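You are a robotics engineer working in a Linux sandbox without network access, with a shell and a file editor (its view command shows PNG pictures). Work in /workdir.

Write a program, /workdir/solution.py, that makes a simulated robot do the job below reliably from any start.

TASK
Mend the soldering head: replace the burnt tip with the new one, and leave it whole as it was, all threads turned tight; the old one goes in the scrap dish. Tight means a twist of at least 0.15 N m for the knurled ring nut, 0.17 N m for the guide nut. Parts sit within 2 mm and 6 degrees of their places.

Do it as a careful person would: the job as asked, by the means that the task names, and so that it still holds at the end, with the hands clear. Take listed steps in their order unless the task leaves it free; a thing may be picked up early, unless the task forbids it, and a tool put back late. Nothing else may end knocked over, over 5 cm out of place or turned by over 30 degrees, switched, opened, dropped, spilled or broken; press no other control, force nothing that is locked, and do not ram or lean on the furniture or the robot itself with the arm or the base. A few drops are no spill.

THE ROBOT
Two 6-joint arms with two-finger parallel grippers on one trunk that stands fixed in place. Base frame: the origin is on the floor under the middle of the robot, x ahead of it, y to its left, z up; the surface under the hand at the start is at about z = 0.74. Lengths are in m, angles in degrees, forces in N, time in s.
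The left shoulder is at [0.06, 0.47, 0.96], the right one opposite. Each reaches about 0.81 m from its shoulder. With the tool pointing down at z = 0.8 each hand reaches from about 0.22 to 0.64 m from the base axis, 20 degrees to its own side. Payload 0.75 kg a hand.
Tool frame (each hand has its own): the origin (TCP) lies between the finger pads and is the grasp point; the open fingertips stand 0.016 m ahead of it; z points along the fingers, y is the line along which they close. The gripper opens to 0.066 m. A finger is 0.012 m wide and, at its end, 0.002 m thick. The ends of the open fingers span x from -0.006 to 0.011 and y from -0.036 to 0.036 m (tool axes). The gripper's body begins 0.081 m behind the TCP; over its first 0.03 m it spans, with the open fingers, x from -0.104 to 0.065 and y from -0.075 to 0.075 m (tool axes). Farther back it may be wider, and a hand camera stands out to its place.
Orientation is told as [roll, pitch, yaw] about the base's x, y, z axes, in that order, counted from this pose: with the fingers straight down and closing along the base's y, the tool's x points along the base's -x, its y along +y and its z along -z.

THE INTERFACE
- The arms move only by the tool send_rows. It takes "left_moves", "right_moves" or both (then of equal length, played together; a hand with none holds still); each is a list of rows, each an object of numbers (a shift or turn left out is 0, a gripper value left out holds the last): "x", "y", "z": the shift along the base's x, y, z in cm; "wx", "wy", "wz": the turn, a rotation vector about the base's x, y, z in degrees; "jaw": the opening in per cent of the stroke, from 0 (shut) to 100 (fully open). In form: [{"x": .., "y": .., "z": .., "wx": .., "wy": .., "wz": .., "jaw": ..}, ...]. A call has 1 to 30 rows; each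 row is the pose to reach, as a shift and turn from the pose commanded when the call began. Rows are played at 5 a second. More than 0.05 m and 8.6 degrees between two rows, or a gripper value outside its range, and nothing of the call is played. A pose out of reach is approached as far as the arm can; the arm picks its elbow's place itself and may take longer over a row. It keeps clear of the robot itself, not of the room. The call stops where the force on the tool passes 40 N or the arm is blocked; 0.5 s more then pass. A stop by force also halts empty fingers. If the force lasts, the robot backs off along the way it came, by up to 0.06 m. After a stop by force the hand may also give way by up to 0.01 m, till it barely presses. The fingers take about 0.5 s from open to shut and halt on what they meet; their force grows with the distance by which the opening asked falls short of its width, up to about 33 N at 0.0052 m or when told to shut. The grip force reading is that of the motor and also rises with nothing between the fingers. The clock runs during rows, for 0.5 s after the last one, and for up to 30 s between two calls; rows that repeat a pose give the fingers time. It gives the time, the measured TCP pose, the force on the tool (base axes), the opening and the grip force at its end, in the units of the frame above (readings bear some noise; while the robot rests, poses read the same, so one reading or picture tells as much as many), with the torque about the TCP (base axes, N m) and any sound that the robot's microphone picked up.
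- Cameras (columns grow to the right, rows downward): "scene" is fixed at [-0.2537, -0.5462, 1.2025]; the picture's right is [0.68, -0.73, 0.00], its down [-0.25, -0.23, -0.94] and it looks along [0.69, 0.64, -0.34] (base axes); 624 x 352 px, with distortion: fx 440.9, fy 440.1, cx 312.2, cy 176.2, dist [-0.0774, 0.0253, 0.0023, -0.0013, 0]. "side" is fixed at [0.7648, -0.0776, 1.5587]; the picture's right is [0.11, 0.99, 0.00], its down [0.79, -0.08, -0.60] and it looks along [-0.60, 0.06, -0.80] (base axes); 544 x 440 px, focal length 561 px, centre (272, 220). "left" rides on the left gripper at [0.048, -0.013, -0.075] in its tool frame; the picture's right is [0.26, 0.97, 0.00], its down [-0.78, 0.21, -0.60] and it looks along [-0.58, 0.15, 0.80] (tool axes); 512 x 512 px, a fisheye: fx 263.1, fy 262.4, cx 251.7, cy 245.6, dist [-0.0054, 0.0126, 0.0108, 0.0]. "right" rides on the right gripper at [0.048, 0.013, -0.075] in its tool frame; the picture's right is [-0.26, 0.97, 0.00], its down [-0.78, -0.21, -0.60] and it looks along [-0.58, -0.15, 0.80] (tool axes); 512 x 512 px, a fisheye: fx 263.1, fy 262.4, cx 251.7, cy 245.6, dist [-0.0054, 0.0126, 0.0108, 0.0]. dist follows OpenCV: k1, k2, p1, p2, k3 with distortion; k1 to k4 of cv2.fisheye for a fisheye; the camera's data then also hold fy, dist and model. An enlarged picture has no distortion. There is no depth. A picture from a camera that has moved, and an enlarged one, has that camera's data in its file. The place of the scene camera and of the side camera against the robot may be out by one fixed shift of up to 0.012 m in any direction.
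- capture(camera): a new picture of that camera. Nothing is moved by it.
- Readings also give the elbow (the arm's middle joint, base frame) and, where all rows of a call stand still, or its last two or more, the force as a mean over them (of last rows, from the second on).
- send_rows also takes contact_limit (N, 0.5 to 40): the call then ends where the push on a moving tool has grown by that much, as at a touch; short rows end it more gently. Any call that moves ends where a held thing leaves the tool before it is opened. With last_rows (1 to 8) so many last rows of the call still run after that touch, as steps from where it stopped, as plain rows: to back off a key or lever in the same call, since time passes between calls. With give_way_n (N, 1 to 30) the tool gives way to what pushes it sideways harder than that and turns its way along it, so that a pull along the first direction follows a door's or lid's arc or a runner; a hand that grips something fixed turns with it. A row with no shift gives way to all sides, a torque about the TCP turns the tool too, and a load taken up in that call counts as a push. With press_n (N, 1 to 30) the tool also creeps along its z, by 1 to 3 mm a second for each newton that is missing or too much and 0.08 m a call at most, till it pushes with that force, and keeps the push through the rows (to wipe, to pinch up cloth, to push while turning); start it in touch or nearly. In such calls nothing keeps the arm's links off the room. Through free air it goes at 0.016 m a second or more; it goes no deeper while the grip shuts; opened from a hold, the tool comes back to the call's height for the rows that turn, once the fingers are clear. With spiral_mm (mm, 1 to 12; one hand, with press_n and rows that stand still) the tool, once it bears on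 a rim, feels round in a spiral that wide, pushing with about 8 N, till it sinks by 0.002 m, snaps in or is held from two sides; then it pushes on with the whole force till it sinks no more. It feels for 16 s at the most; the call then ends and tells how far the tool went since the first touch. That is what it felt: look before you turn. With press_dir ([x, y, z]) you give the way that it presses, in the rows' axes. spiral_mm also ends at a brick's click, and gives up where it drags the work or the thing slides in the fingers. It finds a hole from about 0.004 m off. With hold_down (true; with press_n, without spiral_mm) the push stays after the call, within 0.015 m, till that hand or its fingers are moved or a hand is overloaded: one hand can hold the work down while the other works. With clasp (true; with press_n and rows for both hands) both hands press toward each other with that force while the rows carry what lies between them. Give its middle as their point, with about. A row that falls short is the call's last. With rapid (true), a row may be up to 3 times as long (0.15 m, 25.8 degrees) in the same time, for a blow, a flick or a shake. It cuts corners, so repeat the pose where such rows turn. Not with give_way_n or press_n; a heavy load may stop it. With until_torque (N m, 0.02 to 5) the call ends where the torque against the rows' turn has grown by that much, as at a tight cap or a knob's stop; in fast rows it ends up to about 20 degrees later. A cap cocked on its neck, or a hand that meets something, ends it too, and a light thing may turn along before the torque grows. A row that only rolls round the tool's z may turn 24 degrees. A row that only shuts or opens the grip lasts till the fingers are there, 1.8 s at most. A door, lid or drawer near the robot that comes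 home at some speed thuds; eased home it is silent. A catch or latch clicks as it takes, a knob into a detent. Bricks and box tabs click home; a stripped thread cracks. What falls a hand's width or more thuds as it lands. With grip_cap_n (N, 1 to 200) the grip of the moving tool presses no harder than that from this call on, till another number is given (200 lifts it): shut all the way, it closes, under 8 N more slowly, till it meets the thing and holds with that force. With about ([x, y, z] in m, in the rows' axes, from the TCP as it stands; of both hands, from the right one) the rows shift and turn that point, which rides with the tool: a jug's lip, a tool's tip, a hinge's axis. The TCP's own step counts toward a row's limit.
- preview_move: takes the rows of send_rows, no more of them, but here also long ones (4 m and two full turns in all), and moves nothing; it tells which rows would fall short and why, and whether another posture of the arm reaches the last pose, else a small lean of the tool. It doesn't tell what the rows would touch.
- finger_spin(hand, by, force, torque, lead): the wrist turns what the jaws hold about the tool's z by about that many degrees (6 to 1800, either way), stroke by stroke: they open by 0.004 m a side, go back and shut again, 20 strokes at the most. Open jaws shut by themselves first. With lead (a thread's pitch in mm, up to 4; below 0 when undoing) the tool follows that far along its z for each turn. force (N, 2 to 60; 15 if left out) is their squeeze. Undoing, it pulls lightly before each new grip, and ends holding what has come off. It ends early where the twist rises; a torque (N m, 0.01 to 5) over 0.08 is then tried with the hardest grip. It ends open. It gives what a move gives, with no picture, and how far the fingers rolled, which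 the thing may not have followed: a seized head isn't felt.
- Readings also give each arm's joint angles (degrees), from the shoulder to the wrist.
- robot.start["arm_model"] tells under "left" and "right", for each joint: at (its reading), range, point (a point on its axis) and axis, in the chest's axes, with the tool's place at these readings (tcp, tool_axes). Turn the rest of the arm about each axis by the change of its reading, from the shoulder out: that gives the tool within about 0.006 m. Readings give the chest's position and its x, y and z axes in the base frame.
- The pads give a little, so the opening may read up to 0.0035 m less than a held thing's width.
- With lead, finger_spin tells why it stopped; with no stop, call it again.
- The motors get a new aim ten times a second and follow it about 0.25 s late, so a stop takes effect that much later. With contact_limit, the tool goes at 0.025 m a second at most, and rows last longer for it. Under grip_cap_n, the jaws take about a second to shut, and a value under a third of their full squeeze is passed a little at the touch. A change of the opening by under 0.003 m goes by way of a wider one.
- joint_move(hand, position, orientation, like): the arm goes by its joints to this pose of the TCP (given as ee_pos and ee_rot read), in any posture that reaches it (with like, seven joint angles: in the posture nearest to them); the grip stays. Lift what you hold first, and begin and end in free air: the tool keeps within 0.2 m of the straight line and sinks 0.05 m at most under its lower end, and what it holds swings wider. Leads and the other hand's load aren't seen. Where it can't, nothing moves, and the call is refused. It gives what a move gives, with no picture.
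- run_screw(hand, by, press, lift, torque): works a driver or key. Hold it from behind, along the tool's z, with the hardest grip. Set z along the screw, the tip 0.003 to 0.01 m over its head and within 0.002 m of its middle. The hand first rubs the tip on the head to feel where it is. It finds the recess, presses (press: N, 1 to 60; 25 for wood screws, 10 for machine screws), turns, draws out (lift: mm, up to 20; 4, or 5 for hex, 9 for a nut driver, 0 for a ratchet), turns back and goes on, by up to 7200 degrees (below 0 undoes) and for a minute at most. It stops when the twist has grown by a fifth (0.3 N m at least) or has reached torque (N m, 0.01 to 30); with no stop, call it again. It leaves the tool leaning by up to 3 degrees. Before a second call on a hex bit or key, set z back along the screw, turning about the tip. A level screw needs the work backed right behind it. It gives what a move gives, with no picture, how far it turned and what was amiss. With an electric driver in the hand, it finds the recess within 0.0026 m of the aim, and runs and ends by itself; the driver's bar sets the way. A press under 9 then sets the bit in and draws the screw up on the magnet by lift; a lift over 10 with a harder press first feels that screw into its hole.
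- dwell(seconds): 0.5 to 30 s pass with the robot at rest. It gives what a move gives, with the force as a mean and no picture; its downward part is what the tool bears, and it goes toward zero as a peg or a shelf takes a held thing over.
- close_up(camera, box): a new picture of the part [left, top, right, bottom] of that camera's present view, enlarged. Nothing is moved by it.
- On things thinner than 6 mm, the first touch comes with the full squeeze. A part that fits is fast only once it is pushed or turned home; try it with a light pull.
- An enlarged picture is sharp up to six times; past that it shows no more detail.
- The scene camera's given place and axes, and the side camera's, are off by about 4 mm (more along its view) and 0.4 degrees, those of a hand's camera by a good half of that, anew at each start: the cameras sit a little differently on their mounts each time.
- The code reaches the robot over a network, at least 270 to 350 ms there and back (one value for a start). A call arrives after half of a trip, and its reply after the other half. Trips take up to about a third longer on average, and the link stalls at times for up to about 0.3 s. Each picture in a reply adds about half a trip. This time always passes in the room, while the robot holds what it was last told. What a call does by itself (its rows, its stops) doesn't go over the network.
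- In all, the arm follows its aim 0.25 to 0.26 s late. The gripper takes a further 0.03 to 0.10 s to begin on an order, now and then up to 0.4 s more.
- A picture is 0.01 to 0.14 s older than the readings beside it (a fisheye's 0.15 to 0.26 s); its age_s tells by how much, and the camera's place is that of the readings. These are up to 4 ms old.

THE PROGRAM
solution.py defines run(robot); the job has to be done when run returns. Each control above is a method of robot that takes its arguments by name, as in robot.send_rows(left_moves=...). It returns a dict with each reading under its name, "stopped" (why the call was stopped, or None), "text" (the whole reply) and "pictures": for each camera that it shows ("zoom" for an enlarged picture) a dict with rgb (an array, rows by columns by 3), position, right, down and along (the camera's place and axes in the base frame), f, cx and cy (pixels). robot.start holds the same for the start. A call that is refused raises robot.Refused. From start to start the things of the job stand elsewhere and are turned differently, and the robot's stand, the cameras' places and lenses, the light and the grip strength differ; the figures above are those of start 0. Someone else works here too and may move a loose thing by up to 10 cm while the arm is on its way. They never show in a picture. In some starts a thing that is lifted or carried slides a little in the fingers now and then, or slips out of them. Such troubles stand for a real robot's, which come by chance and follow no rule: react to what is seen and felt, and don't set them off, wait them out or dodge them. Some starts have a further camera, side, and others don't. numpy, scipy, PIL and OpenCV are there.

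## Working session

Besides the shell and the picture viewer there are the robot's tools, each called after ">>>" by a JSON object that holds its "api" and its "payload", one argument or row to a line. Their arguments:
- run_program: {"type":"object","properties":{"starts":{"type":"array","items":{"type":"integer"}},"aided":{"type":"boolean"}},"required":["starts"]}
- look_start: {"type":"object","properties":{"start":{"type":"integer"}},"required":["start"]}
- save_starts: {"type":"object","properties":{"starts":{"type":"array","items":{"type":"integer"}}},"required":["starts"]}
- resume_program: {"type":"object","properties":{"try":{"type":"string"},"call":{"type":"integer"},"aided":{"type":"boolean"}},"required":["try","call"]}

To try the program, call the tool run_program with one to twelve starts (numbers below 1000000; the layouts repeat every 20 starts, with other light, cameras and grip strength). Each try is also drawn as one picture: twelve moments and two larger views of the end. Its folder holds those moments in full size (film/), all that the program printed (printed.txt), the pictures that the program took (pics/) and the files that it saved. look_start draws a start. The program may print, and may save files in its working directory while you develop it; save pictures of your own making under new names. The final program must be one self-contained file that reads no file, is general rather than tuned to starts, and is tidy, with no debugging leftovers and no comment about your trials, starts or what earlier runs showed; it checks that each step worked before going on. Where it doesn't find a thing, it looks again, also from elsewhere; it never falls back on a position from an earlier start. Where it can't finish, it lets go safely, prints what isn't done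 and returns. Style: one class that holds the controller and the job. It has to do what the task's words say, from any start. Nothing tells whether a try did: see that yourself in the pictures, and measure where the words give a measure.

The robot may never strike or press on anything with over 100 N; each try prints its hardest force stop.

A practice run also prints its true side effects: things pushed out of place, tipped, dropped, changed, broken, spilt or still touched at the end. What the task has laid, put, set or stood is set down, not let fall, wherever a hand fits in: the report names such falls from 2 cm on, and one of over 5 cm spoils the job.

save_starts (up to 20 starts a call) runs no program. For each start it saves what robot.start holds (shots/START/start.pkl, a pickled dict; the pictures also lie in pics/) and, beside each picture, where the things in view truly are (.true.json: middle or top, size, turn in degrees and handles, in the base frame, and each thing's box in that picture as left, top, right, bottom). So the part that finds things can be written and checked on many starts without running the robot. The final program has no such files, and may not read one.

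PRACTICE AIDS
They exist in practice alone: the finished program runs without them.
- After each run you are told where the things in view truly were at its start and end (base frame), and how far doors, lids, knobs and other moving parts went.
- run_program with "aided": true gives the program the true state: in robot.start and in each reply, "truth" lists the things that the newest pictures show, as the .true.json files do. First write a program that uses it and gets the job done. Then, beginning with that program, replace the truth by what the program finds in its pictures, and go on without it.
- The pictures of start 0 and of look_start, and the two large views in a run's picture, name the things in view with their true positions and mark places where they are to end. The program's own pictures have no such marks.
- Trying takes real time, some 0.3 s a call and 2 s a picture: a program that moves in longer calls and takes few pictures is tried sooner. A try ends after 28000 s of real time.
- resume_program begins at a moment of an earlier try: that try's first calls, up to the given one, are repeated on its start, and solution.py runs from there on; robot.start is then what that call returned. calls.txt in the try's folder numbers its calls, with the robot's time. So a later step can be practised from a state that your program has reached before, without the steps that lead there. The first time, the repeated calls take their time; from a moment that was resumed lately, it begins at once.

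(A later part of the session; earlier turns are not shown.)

>>> {"api": "run_program", "payload": {
  "starts": [0],
  "aided": true
}}

```text
start 0: the program ran to its end; ended at 8 s after 16 calls; force stops 0; side effects: none; picture: runs/002_start0/film.png
truly, at the start (base frame, m): new tip middle [0.4, -0.14, 0.778], turned -90.0 degrees; tip sleeve middle [0.35, 0.04, 0.852], turned -90.0 degrees; wire guide middle [0.35, -0.002, 0.878], turned -90.0 degrees; knurled ring nut middle [0.35, 0.04, 0.833], turned -90.0 degrees; guide nut middle [0.35, -0.03, 0.865], turned -90.0 degrees; burnt tip middle [0.35, 0.04, 0.862], turned -90.0 degrees; scrap dish top [0.375, -0.234, 0.752], turned 52.0 degrees; scrap dish middle [0.375, -0.234, 0.758], turned 52.0 degrees; service stand middle [0.35, 0.04, 0.809], turned -90.0 degrees; brown kit board middle [0.35, 0.02, 0.751], turned -90.0 degrees; soldering head leaflet middle [0.589, 0.003, 0.873], turned -92.0 degrees
truly, at the end (base frame, m): new tip middle [0.4, -0.14, 0.778], turned -90.0 degrees; tip sleeve middle [0.35, 0.04, 0.852], turned -90.0 degrees; wire guide middle [0.35, -0.002, 0.878], turned -90.0 degrees; knurled ring nut middle [0.35, 0.04, 0.833], turned -90.0 degrees; guide nut middle [0.35, -0.03, 0.865], turned -90.0 degrees; burnt tip middle [0.35, 0.04, 0.862], turned -90.0 degrees; scrap dish top [0.375, -0.234, 0.752], turned 52.0 degrees; scrap dish middle [0.375, -0.234, 0.758], turned 52.0 degrees; service stand middle [0.35, 0.04, 0.809], turned -90.0 degrees; brown kit board middle [0.35, 0.02, 0.751], turned -90.0 degrees; soldering head leaflet middle [0.589, 0.003, 0.873], turned -92.0 degrees
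, -0.0847, -0.6022]), 'along': array([-0.5988,  0.0639, -0.7983]), 'f': 2179.1, 'cx': 85.5, 'cy': -90.9, 'age_s': 0.02, 'rgb': (440, 544, 3)} None
side [260, 250, 345, 320] {'position': array([ 0.7648, -0.0776,  1.5587]), 'right': array([0.1061, 0.9944, 0.    ]), 'down': array([ 0.7938, -0.0847, -0.6022]), 'along': array([-0.5988,  0.0639, -0.7983]), 'f': 3525.1, 'cx': 80.3, 'cy': -188.6, 'age_s': 0.023, 'rgb': (440, 544, 3)} None
side [180, 310, 250, 380] {'position': array([ 0.7648, -0.0776,  1.5587]), 'right': array([0.1061, 0.9944, 0.    ]), 'down': array([ 0.7938, -0.0847, -0.6022]), 'along': array([-0.5988,  0.0639, -0.7983]), 'f': 3525.1, 'cx': 630.3, 'cy': -565.7, 'age_s': 0.022, 'rgb': (440, 544, 3)} None
side [370, 255, 470, 370] {'position': array([ 0.7648, -0.0776,  1.5587]), 'right': array([0.1061, 0.9944, 0.    ]), 'down': array([ 0.7938, -0.0847, -0.6022]), 'along': array([-0.5988,  0.0639, -0.7983]), 'f': 2145.7, 'cx': -294.3, 'cy': -133.9, 'age_s': 0.022, 'rgb': (440, 544, 3)} None
scene [360, 225, 410, 275] {'position': array([-0.2537, -0.5462,  1.2025]), 'right': array([ 0.6818, -0.7315,  0.    ]), 'down': array([-0.2521, -0.235 , -0.9387]), 'along': array([ 0.6867,  0.6401, -0.3447]), 'f': 3046.5, 'cx': -194.1, 'cy': -338.0, 'age_s': 0.027, 'rgb': (350, 624, 3)} None
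left [60, 210, 290, 420] {'position': array([0.2237, 0.0859, 1.1482]), 'right': array([-0.2549,  0.9669,  0.0104]), 'down': array([0.78  , 0.1992, 0.5933]), 'along': array([ 0.5716,  0.1593, -0.8049]), 'f': 408.1, 'cx': 441.2, 'cy': 88.5, 'age_s': 0.184, 'rgb': (512, 512, 3)} None
right [235, 200, 440, 420] {'position': array([ 0.274 , -0.131 ,  1.1244]), 'right': array([ 0.2495,  0.9683, -0.0141]), 'down': array([ 0.7814, -0.1927,  0.5936]), 'along': array([ 0.572 , -0.1592, -0.8047]), 'f': 429.8, 'cx': 45.6, 'cy': 91.3, 'age_s': 0.192, 'rgb': (512, 512, 3)} None
left [110, 110, 230, 210] {'position': array([0.2237, 0.0859, 1.1483]), 'right': array([-0.2549,  0.9669,  0.0103]), 'down': array([0.78  , 0.1993, 0.5933]), 'along': array([ 0.5716,  0.1593, -0.8049]), 'f': 880.5, 'cx': 585.2, 'cy': 597.0, 'age_s': 0.183, 'rgb': (512, 512, 3)} None
right [330, 90, 450, 180] {'position': array([ 0.274 , -0.131 ,  1.1244]), 'right': array([ 0.2495,  0.9683, -0.0143]), 'down': array([ 0.7814, -0.1926,  0.5935]), 'along': array([ 0.5719, -0.1593, -0.8047]), 'f': 658.6, 'cx': -206.9, 'cy': 625.4, 'age_s': 0.211, 'rgb': (512, 512, 3)} None
2.50 times; it has an f, cx and cy of its own
```

```bash
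cd /workdir; ls -R runs/002_start0; head -c 2500 runs/002_start0/printed.txt; cat runs/002_start0/calls.txt
```

```text
runs/002_start0:
calls.txt
film
film.png
pics
printed.txt
solution.py

runs/002_start0/film:
00_0s.png
01_0s.png
02_0s.png
03_5s.png
04_5s.png
05_5s.png
06_5s.png
07_5s.png
08_5s.png
09_8s.png
10_8s.png
11_8s.png

runs/002_start0/pics:
000_left.json
000_left.png
000_right.json
000_right.png
000_scene.json
000_scene.png
000_side.json
000_side.png
001_zoom.json
001_zoom.png
002_zoom.json
002_zoom.png
003_zoom.json
003_zoom.png
004_zoom.json
004_zoom.png
005_zoom.json
005_zoom.png
006_zoom.json
006_zoom.png
007_zoom.json
007_zoom.png
008_zoom.json
008_zoom.png
009_zoom.json
009_zoom.png
010_zoom.json
010_zoom.png
011_zoom.json
011_zoom.png
013_zoom.json
013_zoom.png
014_zoom.json
014_zoom.png
015_zoom.json
015_zoom.png
016_zoom.json
016_zoom.png
017_zoom.json
017_zoom.png
['Refused', 'start']
[{'name': 'new tip', 'centre': [0.4, -0.14, 0.778], 'size': [0.012, 0.012, 0.06], 'yaw': -90.0, 'tilt': 0, 'foot_top_z': [0.748, 0.808]}, {'name': 'tip sleeve', 'centre': [0.35, 0.04, 0.852], 'size': [0.015, 0.014, 0.036], 'yaw': -90.0, 'tilt': 0, 'foot_top_z': [0.834, 0.87]}, {'name': 'wire guide', 'centre': [0.35, -0.002, 0.878], 'size': [0.079, 0.018, 0.06], 'yaw': -90.0, 'tilt': 0, 'foot_top_z': [0.848, 0.908]}, {'name': 'knurled ring nut', 'centre': [0.35, 0.04, 0.833], 'size': [0.026, 0.025, 0.016], 'yaw': -90.0, 'tilt': 0, 'foot_top_z': [0.825, 0.841]}, {'name': 'guide nut', 'centre': [0.35, -0.03, 0.865], 'size': [0.025, 0.024, 0.014], 'yaw': -90.0, 'tilt': 0, 'foot_top_z': [0.858, 0.872]}, {'name': 'burnt tip', 'centre': [0.35, 0.04, 0.862], 'size': [0.012, 0.012, 0.06], 'yaw': -90.0, 'tilt': 0, 'foot_top_z': [0.832, 0.892]}, {'name': 'scrap dish', 'top': [0.375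, -0.234, 0.752], 'size': [0.092, 0.062], 'yaw': 52.0}, {'name': 'scrap dish', 'centre': [0.375, -0.234, 0.758], 'size': [0.1, 0.07, 0.02], 'yaw': 52.0, 'tilt': 0, 'foot_top_z': [0.748, 0.768]}, {'name': 'service stand', 'centre': [0.35, 0.04, 0.809], 'size': [0.17, 0.11, 0.122], 'yaw': -90.0, 'tilt': 0, 'foot_top_z': [0.748, 0.87]}, {'name': 'brown kit board', 'centre': [0.35, 0.02, 0.751], 'size': [0.52, 0.22, 0.022], 'yaw': -90.0, 'tilt': 0, 'foot_top_z': [0.74, 0.762]}, {'name': 'soldering head leaflet', 'centre': [0.589, 0.003, 0.873], 'size': [0.42, 0.193, 0.265], 'yaw': -92.0, 'tilt': 0, 'foot_top_z': [0.74, 1.005]}]
scene [296, 90, 490, 270] {'position': array([-0.2537, -0.5462,  1.2025]), 'right': array([ 0.6818, -0.7315,  0.    ]), 'down': array([-0.2521, -0.235 , -0.9387]), 'along': array([ 0.6867,  0.6401, -0.3447]), 'f': 842.1, 'cx': 154.5, 'cy': 168.2, 'age_s': 0.029, 'rgb': (350, 624, 3)} None
scene [310, 95, 400, 185] {'position': array([-0.2537, -0.5462,  1.2025]), 'right': array([ 0.6818, -0.7315,  0.    ]), 'down': array([-0.2521, -0.235 , -0.9387]), 'along': array([ 0.6867,  0.6401, -0.3447]), 'f': 1700.6, 'cx': 145.5, 'cy': 316.2, 'age_s': 0.026, 'rgb': (350, 624, 3)} None
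scene [390, 100, 490, 200] {'position': array([-0.2537, -0.5462,  1.2025]), 'right': array([ 0.6818, -0.7315,  0.    ]), 'down': array([-0.2521, -0.235 , -0.9387]), 'along': array([ 0.6867,  0.6401, -0.3447]), 'f': 1515.7, 'cx': -133.1, 'cy': 267.5, 'age_s': 0.032, 'rgb': (350, 624, 3)} None
scene [300, 160, 400, 250] {'position': array([-0.2537, -0.5462,  1.2025]), 'right': array1 0.2 s close_up
2 0.7 s close_up
3 1.1 s close_up
4 1.7 s close_up
5 2.2 s close_up
6 2.6 s close_up
7 3.1 s close_up
8 3.6 s close_up
9 4.0 s close_up
10 4.5 s close_up
11 5.0 s close_up
12 5.5 s close_up
13 6.0 s close_up
14 6.4 s close_up
15 7.0 s close_up
16 7.4 s close_up
```

View /workdir/runs/002_start0/film.png

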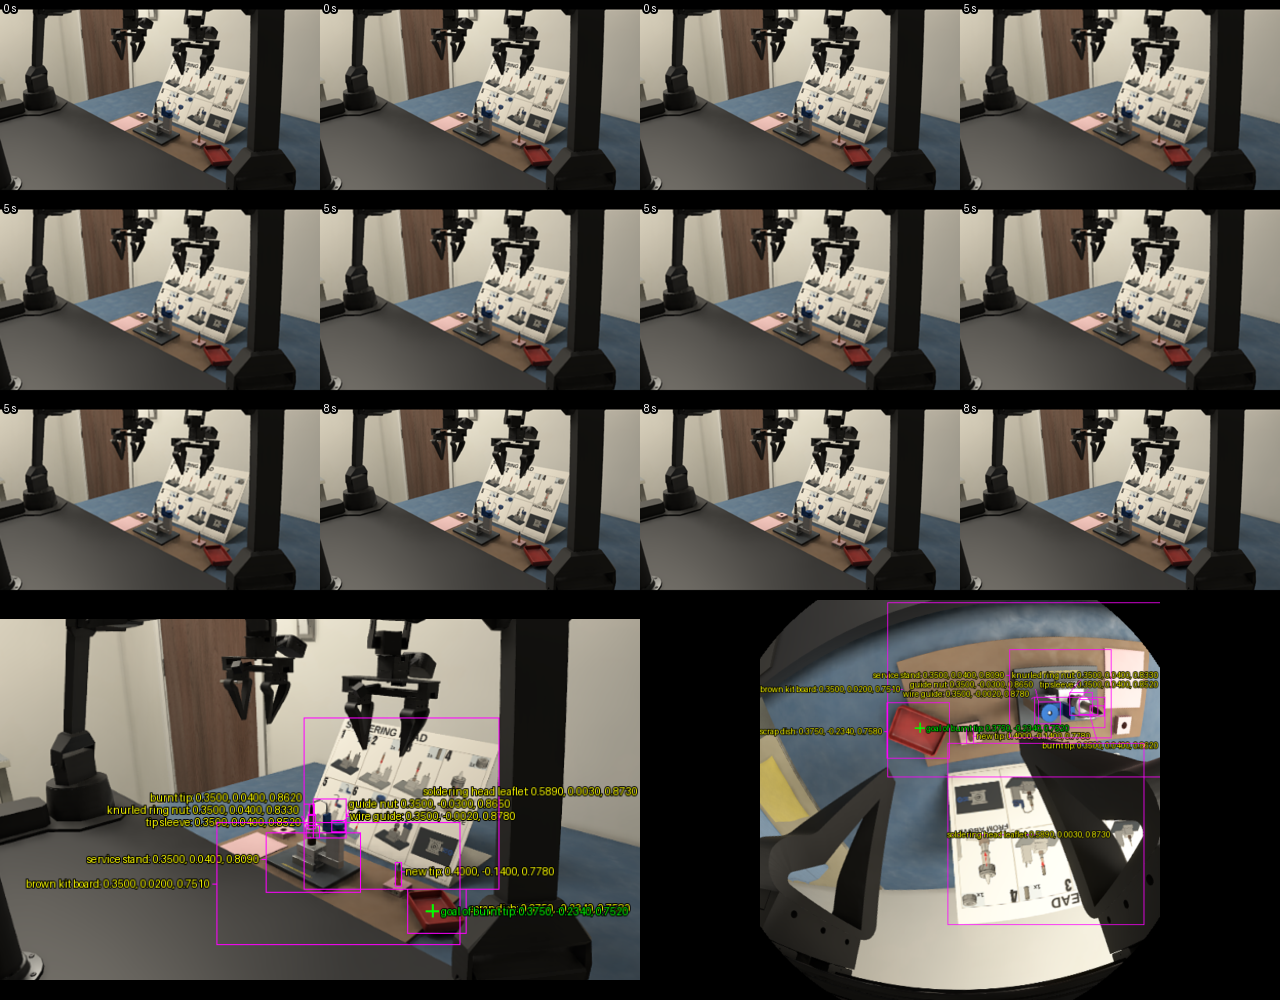

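```bash
cd /workdir; mkdir -p v; cat > mont.py <<'EOF'
import sys,cv2,numpy as np
def mont(files,out,cols=2,scale=1.0,label=True):
    ims=[cv2.imread(f) if isinstance(f,str) else f for f in files]
    ims=[cv2.resize(i,None,fx=scale,fy=scale,interpolation=cv2.INTER_CUBIC if scale>1 else cv2.INTER_AREA) for i in ims]
    h=max(i.shape[0] for i in ims); w=max(i.shape[1] for i in ims)
    rows=(len(ims)+cols-1)//cols
    M=np.zeros((rows*h,cols*w,3),np.uint8)
    for k,i in enumerate(ims):
        i=i.copy()
        if label and isinstance(files[k],str): cv2.putText(i,files[k].split('/')[-1][:-4],(3,14),0,0.5,(0,255,0),1)
        M[k//cols*h:k//cols*h+i.shape[0],k%cols*w:k%cols*w+i.shape[1]]=i
    cv2.imwrite(out,M)
if __name__=='__main__':
    mont(sys.argv[4:],sys.argv[1],int(sys.argv[2]),float(sys.argv[3]))
EOF
P=runs/002_start0/pics; python3 mont.py v/a.png 2 1.2 $P/00[1-6]_zoom.png; python3 mont.py v/b.png 2 1.3 $P/007_zoom.png $P/008_zoom.png $P/009_zoom.png $P/010_zoom.png $P/011_zoom.png $P/013_zoom.png;  python3 mont.py v/c.png 2 1.3 $P/01[4-7]_zoom.png
```

```text
(no output)
```

View /workdir/v/a.png

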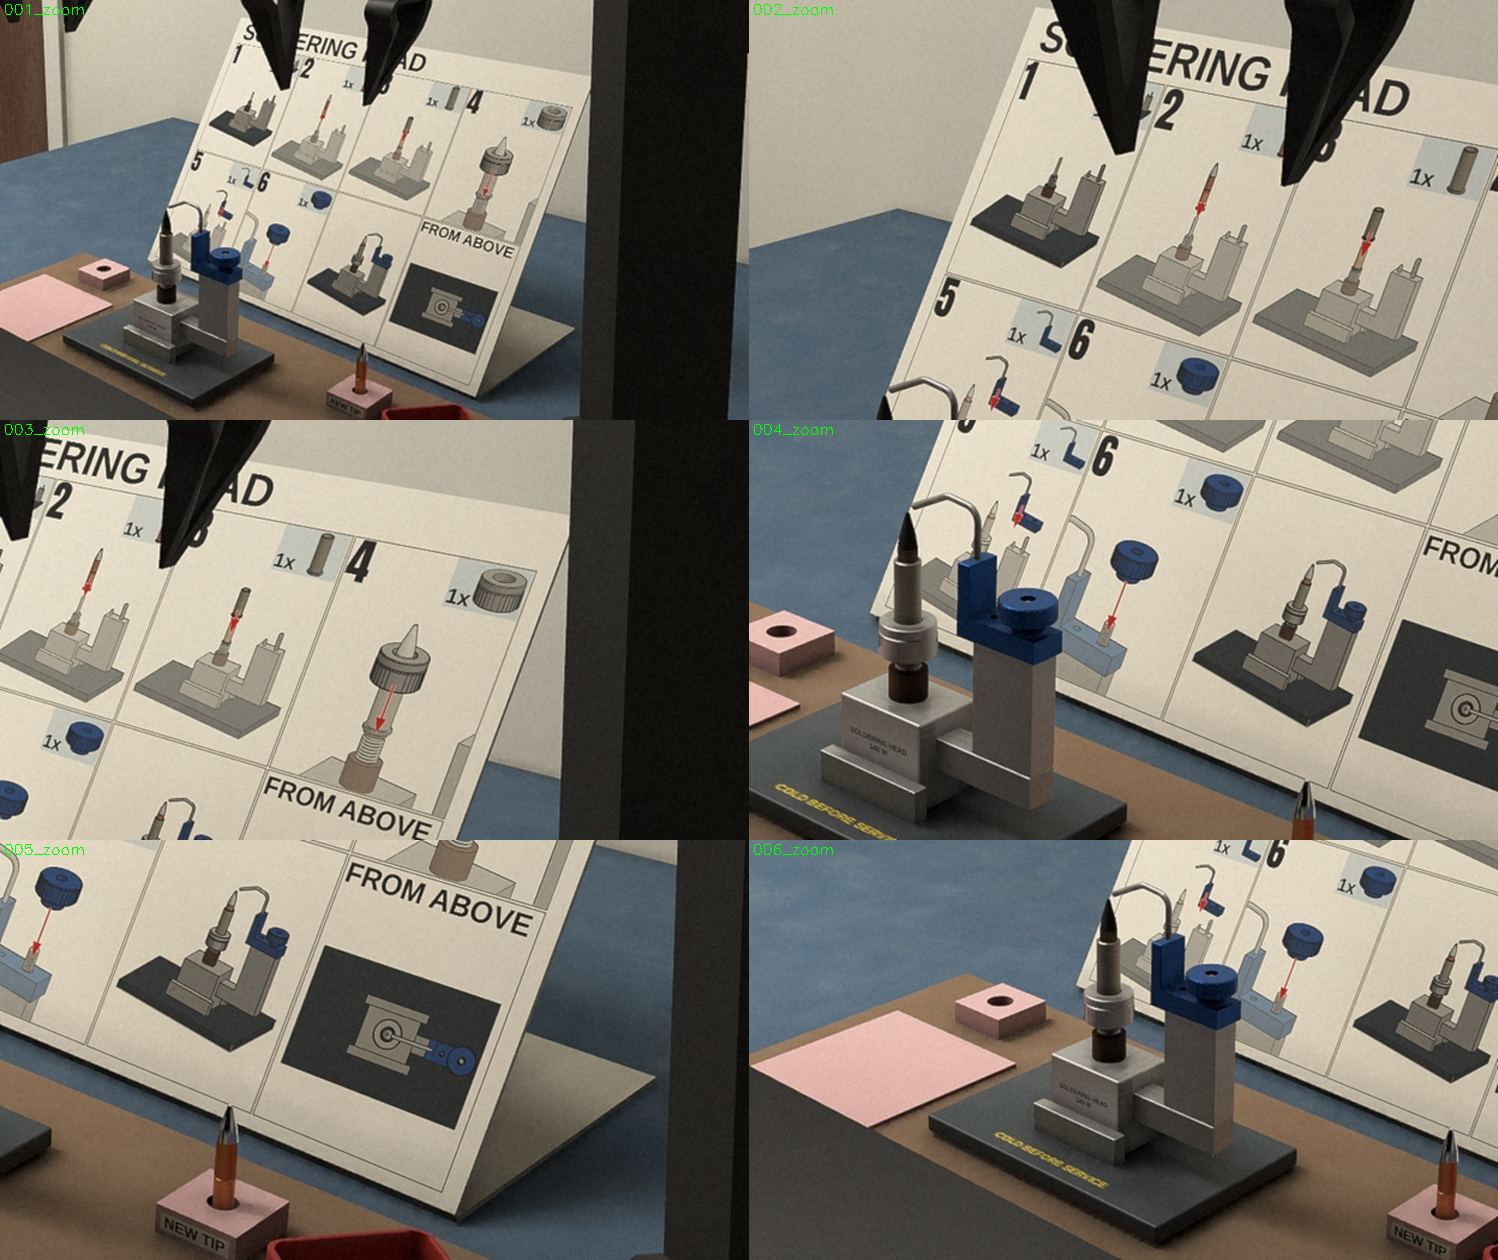

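View /workdir/v/b.png

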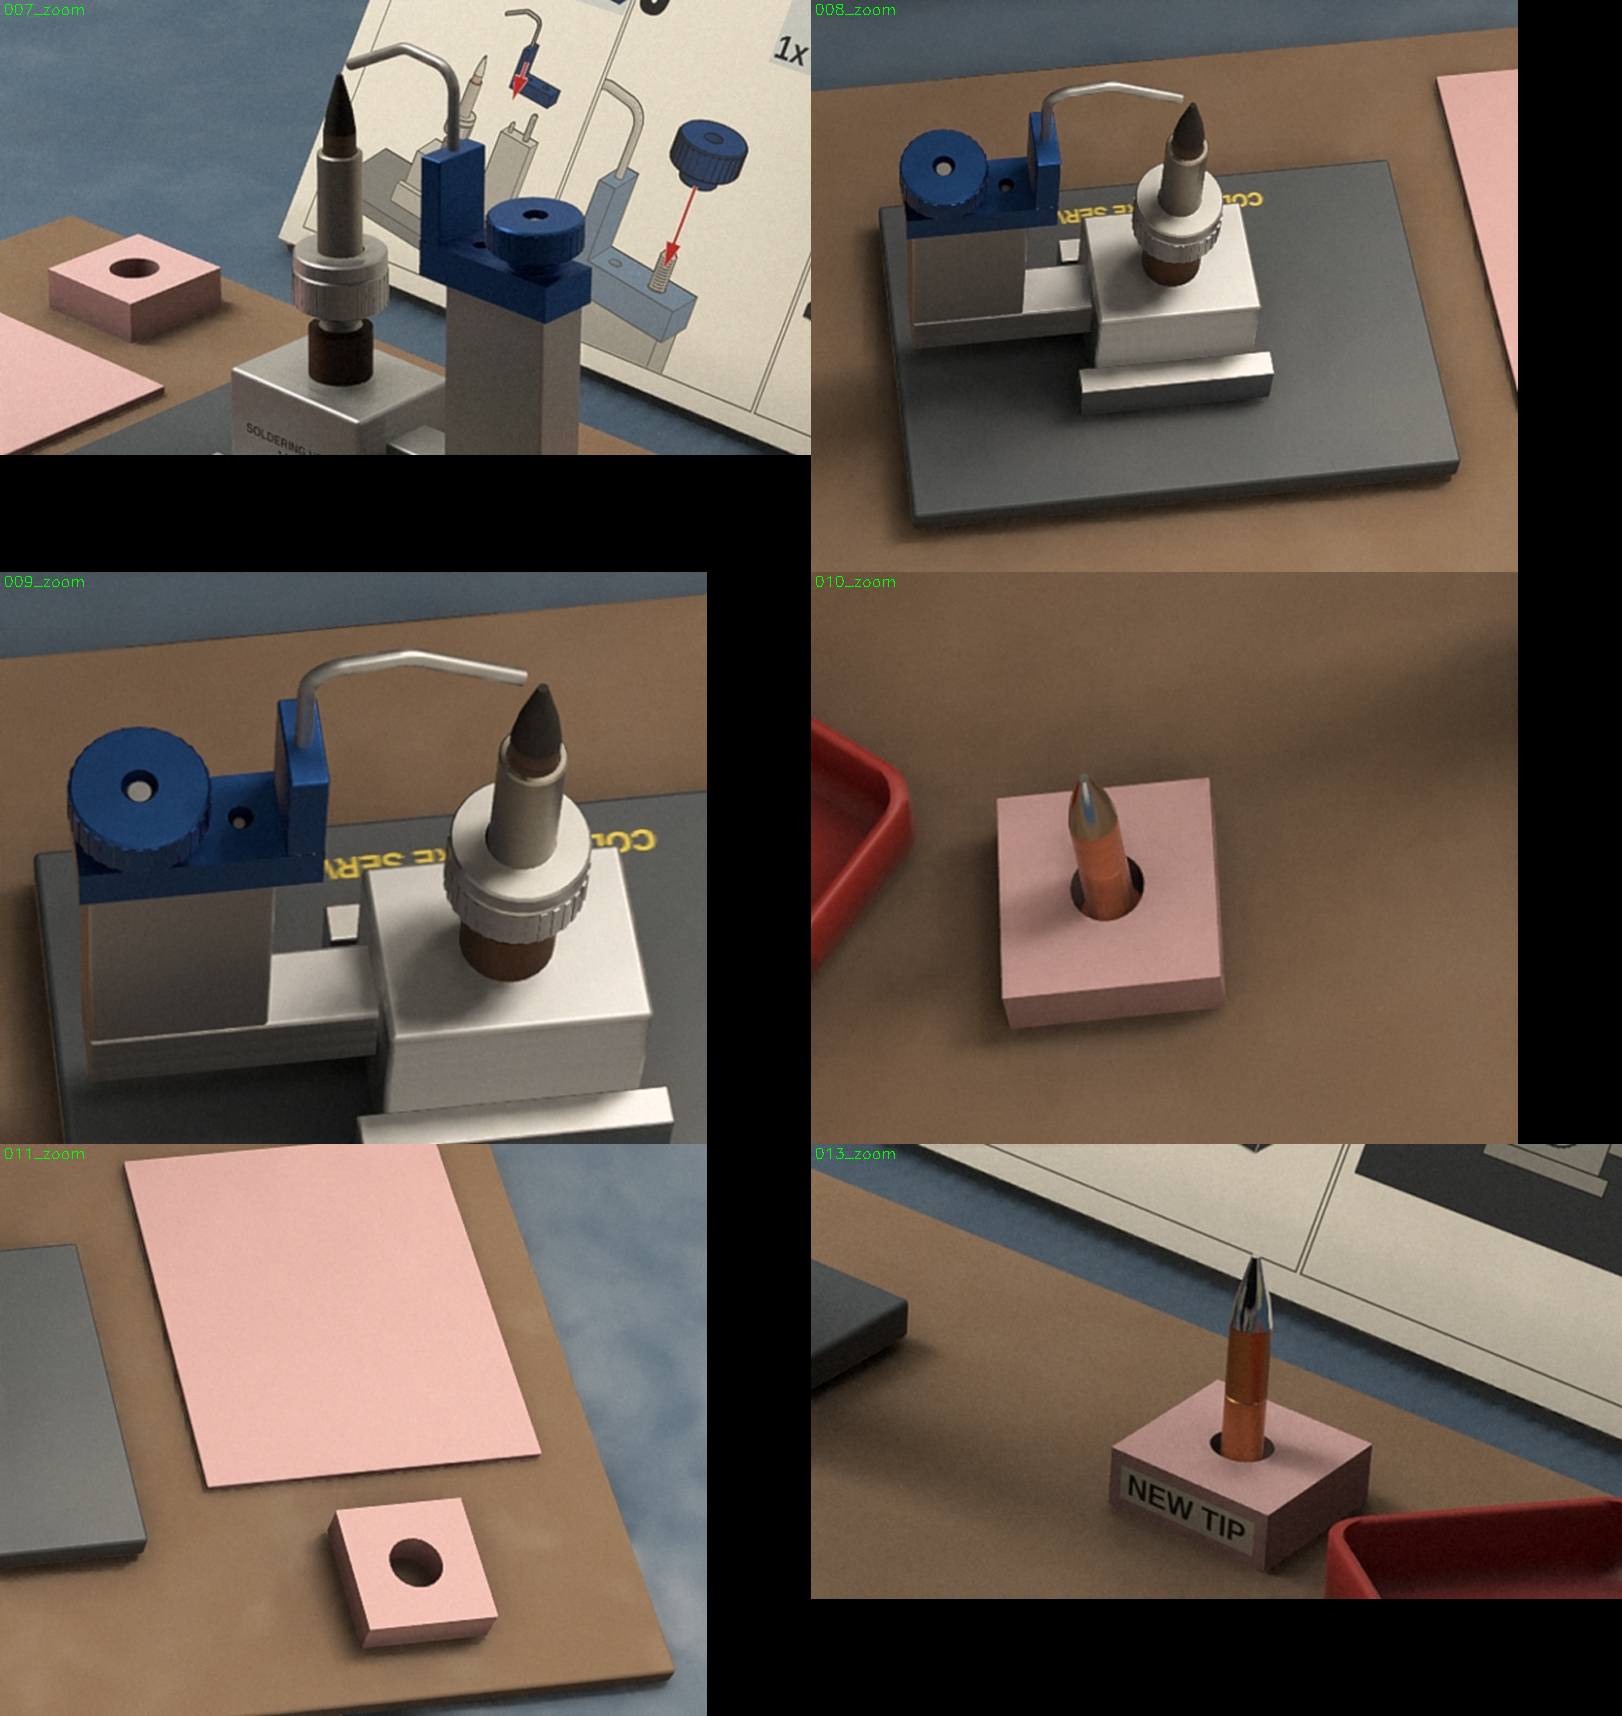

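View /workdir/v/c.png

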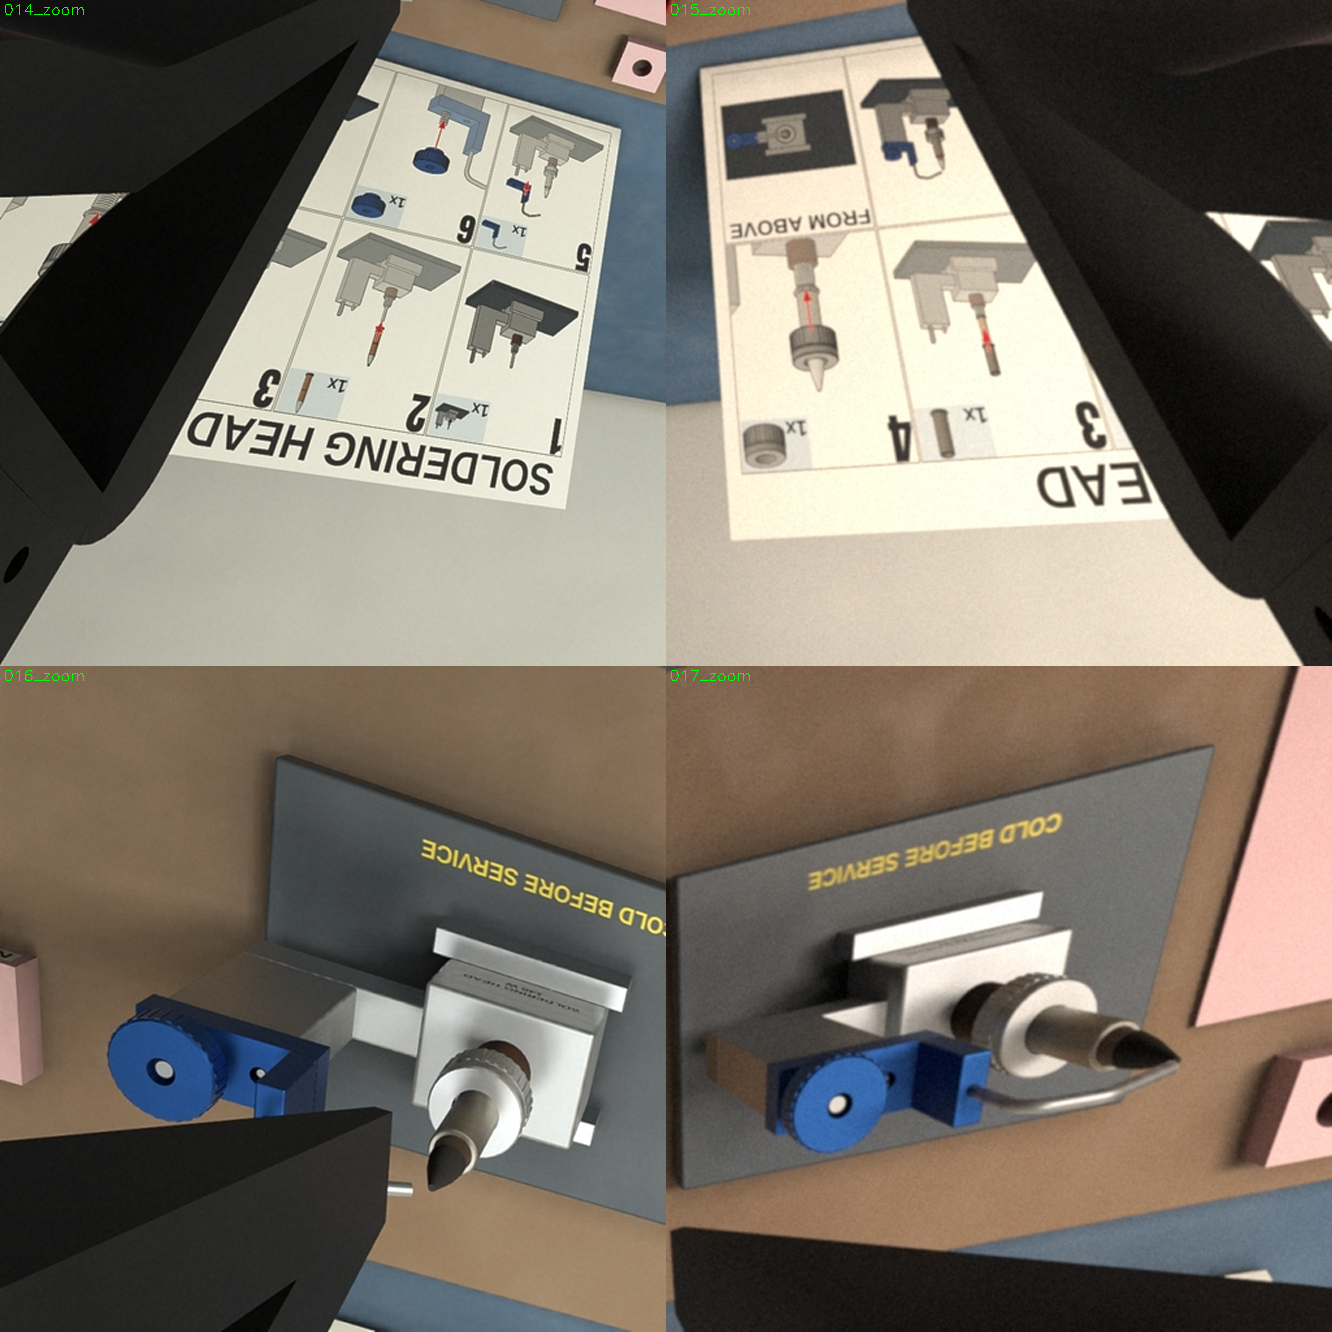

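```bash
cd /workdir; python3 - <<'EOF'
from mont import mont
mont([f'shots/{s}/pics/000_scene.png' for s in range(20)],'v/a.png',4,0.75,False)
mont([f'shots/{s}/pics/000_side.png' for s in range(20)],'v/b.png',5,0.7,False)
import json
for s in range(20):
    print(s,json.load(open(f'shots/{s}/pics/000_scene.json'))['position'],json.load(open(f'shots/{s}/pics/000_scene.json'))['f'],json.load(open(f'shots/{s}/pics/000_side.json'))['position'],json.load(open(f'shots/{s}/pics/000_side.json'))['f'],{k:v for k,v in json.load(open(f'shots/{s}/pics/000_left.json')).items() if k in('f','cx','cy','dist')})
EOF
```

```text
0 [-0.2537, -0.5462, 1.2025] 440.9 [0.7648, -0.0776, 1.5587] 560.8 {'f': 263.1, 'cx': 251.7, 'cy': 245.6, 'dist': [-0.0054, 0.0126, 0.0108, 0.0]}
1 [0.112, -0.7526, 1.1085] 440.9 [-0.3577, 0.4322, 1.574] 604.4 {'f': 263.1, 'cx': 251.7, 'cy': 245.6, 'dist': [-0.0054, 0.0126, 0.0108, 0.0]}
2 [0.1344, -0.6785, 1.1371] 440.9 [0.8664, 0.1862, 1.4174] 523.7 {'f': 263.1, 'cx': 251.7, 'cy': 245.6, 'dist': [-0.0054, 0.0126, 0.0108, 0.0]}
3 [-0.1239, -0.4563, 1.074] 440.9 [0.8658, 0.0584, 1.4923] 524.8 {'f': 263.1, 'cx': 251.7, 'cy': 245.6, 'dist': [-0.0054, 0.0126, 0.0108, 0.0]}
4 [0.2279, 0.7243, 1.1968] 440.9 [0.7654, 0.2717, 1.5688] 518.7 {'f': 263.1, 'cx': 251.7, 'cy': 245.6, 'dist': [-0.0054, 0.0126, 0.0108, 0.0]}
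5 [0.1307, 0.7698, 1.2355] 440.9 [0.5161, -0.764, 1.6832] 604.4 {'f': 263.1, 'cx': 251.7, 'cy': 245.6, 'dist': [-0.0054, 0.0126, 0.0108, 0.0]}
6 [0.1837, -0.5994, 1.1852] 440.9 [0.806, 0.2465, 1.5609] 551.9 {'f': 263.1, 'cx': 251.7, 'cy': 245.6, 'dist': [-0.0054, 0.0126, 0.0108, 0.0]}
7 [-0.2268, -0.3693, 1.0711] 440.9 [0.2817, 0.7437, 1.409] 577.3 {'f': 263.1, 'cx': 251.7, 'cy': 245.6, 'dist': [-0.0054, 0.0126, 0.0108, 0.0]}
8 [-0.2199, 0.5191, 1.1322] 440.9 [0.6543, -0.4226, 1.4465] 513.1 {'f': 263.1, 'cx': 251.7, 'cy': 245.6, 'dist': [-0.0054, 0.0126, 0.0108, 0.0]}
9 [0.8078, -0.5504, 1.1161] 407.2 [0.0986, 0.7767, 1.1166] 604.4 {'f': 263.1, 'cx': 251.7, 'cy': 245.6, 'dist': [-0.0054, 0.0126, 0.0108, 0.0]}
10 [-0.3831, -0.737, 1.2703] 440.9 [0.768, -0.0453, 1.5388] 548.2 {'f': 263.1, 'cx': 251.7, 'cy': 245.6, 'dist': [-0.0054, 0.0126, 0.0108, 0.0]}
11 [0.0188, 0.6348, 1.1878] 440.9 [0.6906, -0.2946, 1.5413] 528.6 {'f': 263.1, 'cx': 251.7, 'cy': 245.6, 'dist': [-0.0054, 0.0126, 0.0108, 0.0]}
12 [-0.1886, -0.4831, 1.1648] 440.9 [0.2725, 0.671, 1.3679] 580.4 {'f': 263.1, 'cx': 251.7, 'cy': 245.6, 'dist': [-0.0054, 0.0126, 0.0108, 0.0]}
13 [0.811, -0.5399, 1.202] 422.5 [-0.0428, -0.0923, 1.9898] 604.4 {'f': 263.1, 'cx': 251.7, 'cy': 245.6, 'dist': [-0.0054, 0.0126, 0.0108, 0.0]}
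14 [0.3033, 0.9305, 1.1099] 440.9 [-0.1785, -0.2897, 1.3219] 604.4 {'f': 263.1, 'cx': 251.7, 'cy': 245.6, 'dist': [-0.0054, 0.0126, 0.0108, 0.0]}
15 [0.0015, -0.8871, 1.1923] 440.9 [-0.0905, 0.643, 1.8445] 604.4 {'f': 263.1, 'cx': 251.7, 'cy': 245.6, 'dist': [-0.0054, 0.0126, 0.0108, 0.0]}
16 [-0.4962, -0.6467, 1.3829] 440.9 [0.212, 0.6192, 1.3588] 604.4 {'f': 263.1, 'cx': 251.7, 'cy': 245.6, 'dist': [-0.0054, 0.0126, 0.0108, 0.0]}
17 [0.1069, -0.7146, 1.099] 440.9 [0.1941, 0.6217, 1.3594] 604.4 {'f': 263.1, 'cx': 251.7, 'cy': 245.6, 'dist': [-0.0054, 0.0126, 0.0108, 0.0]}
18 [-0.2724, -0.3452, 1.0862] 440.9 [0.7967, 0.1693, 1.5522] 482.4 {'f': 263.1, 'cx': 251.7, 'cy': 245.6, 'dist': [-0.0054, 0.0126, 0.0108, 0.0]}
19 [-0.1404, -0.4114, 1.199] 440.9 [0.1054, 0.9829, 1.6532] 604.4 {'f': 263.1, 'cx': 251.7, 'cy': 245.6, 'dist': [-0.0054, 0.0126, 0.0108, 0.0]}
```

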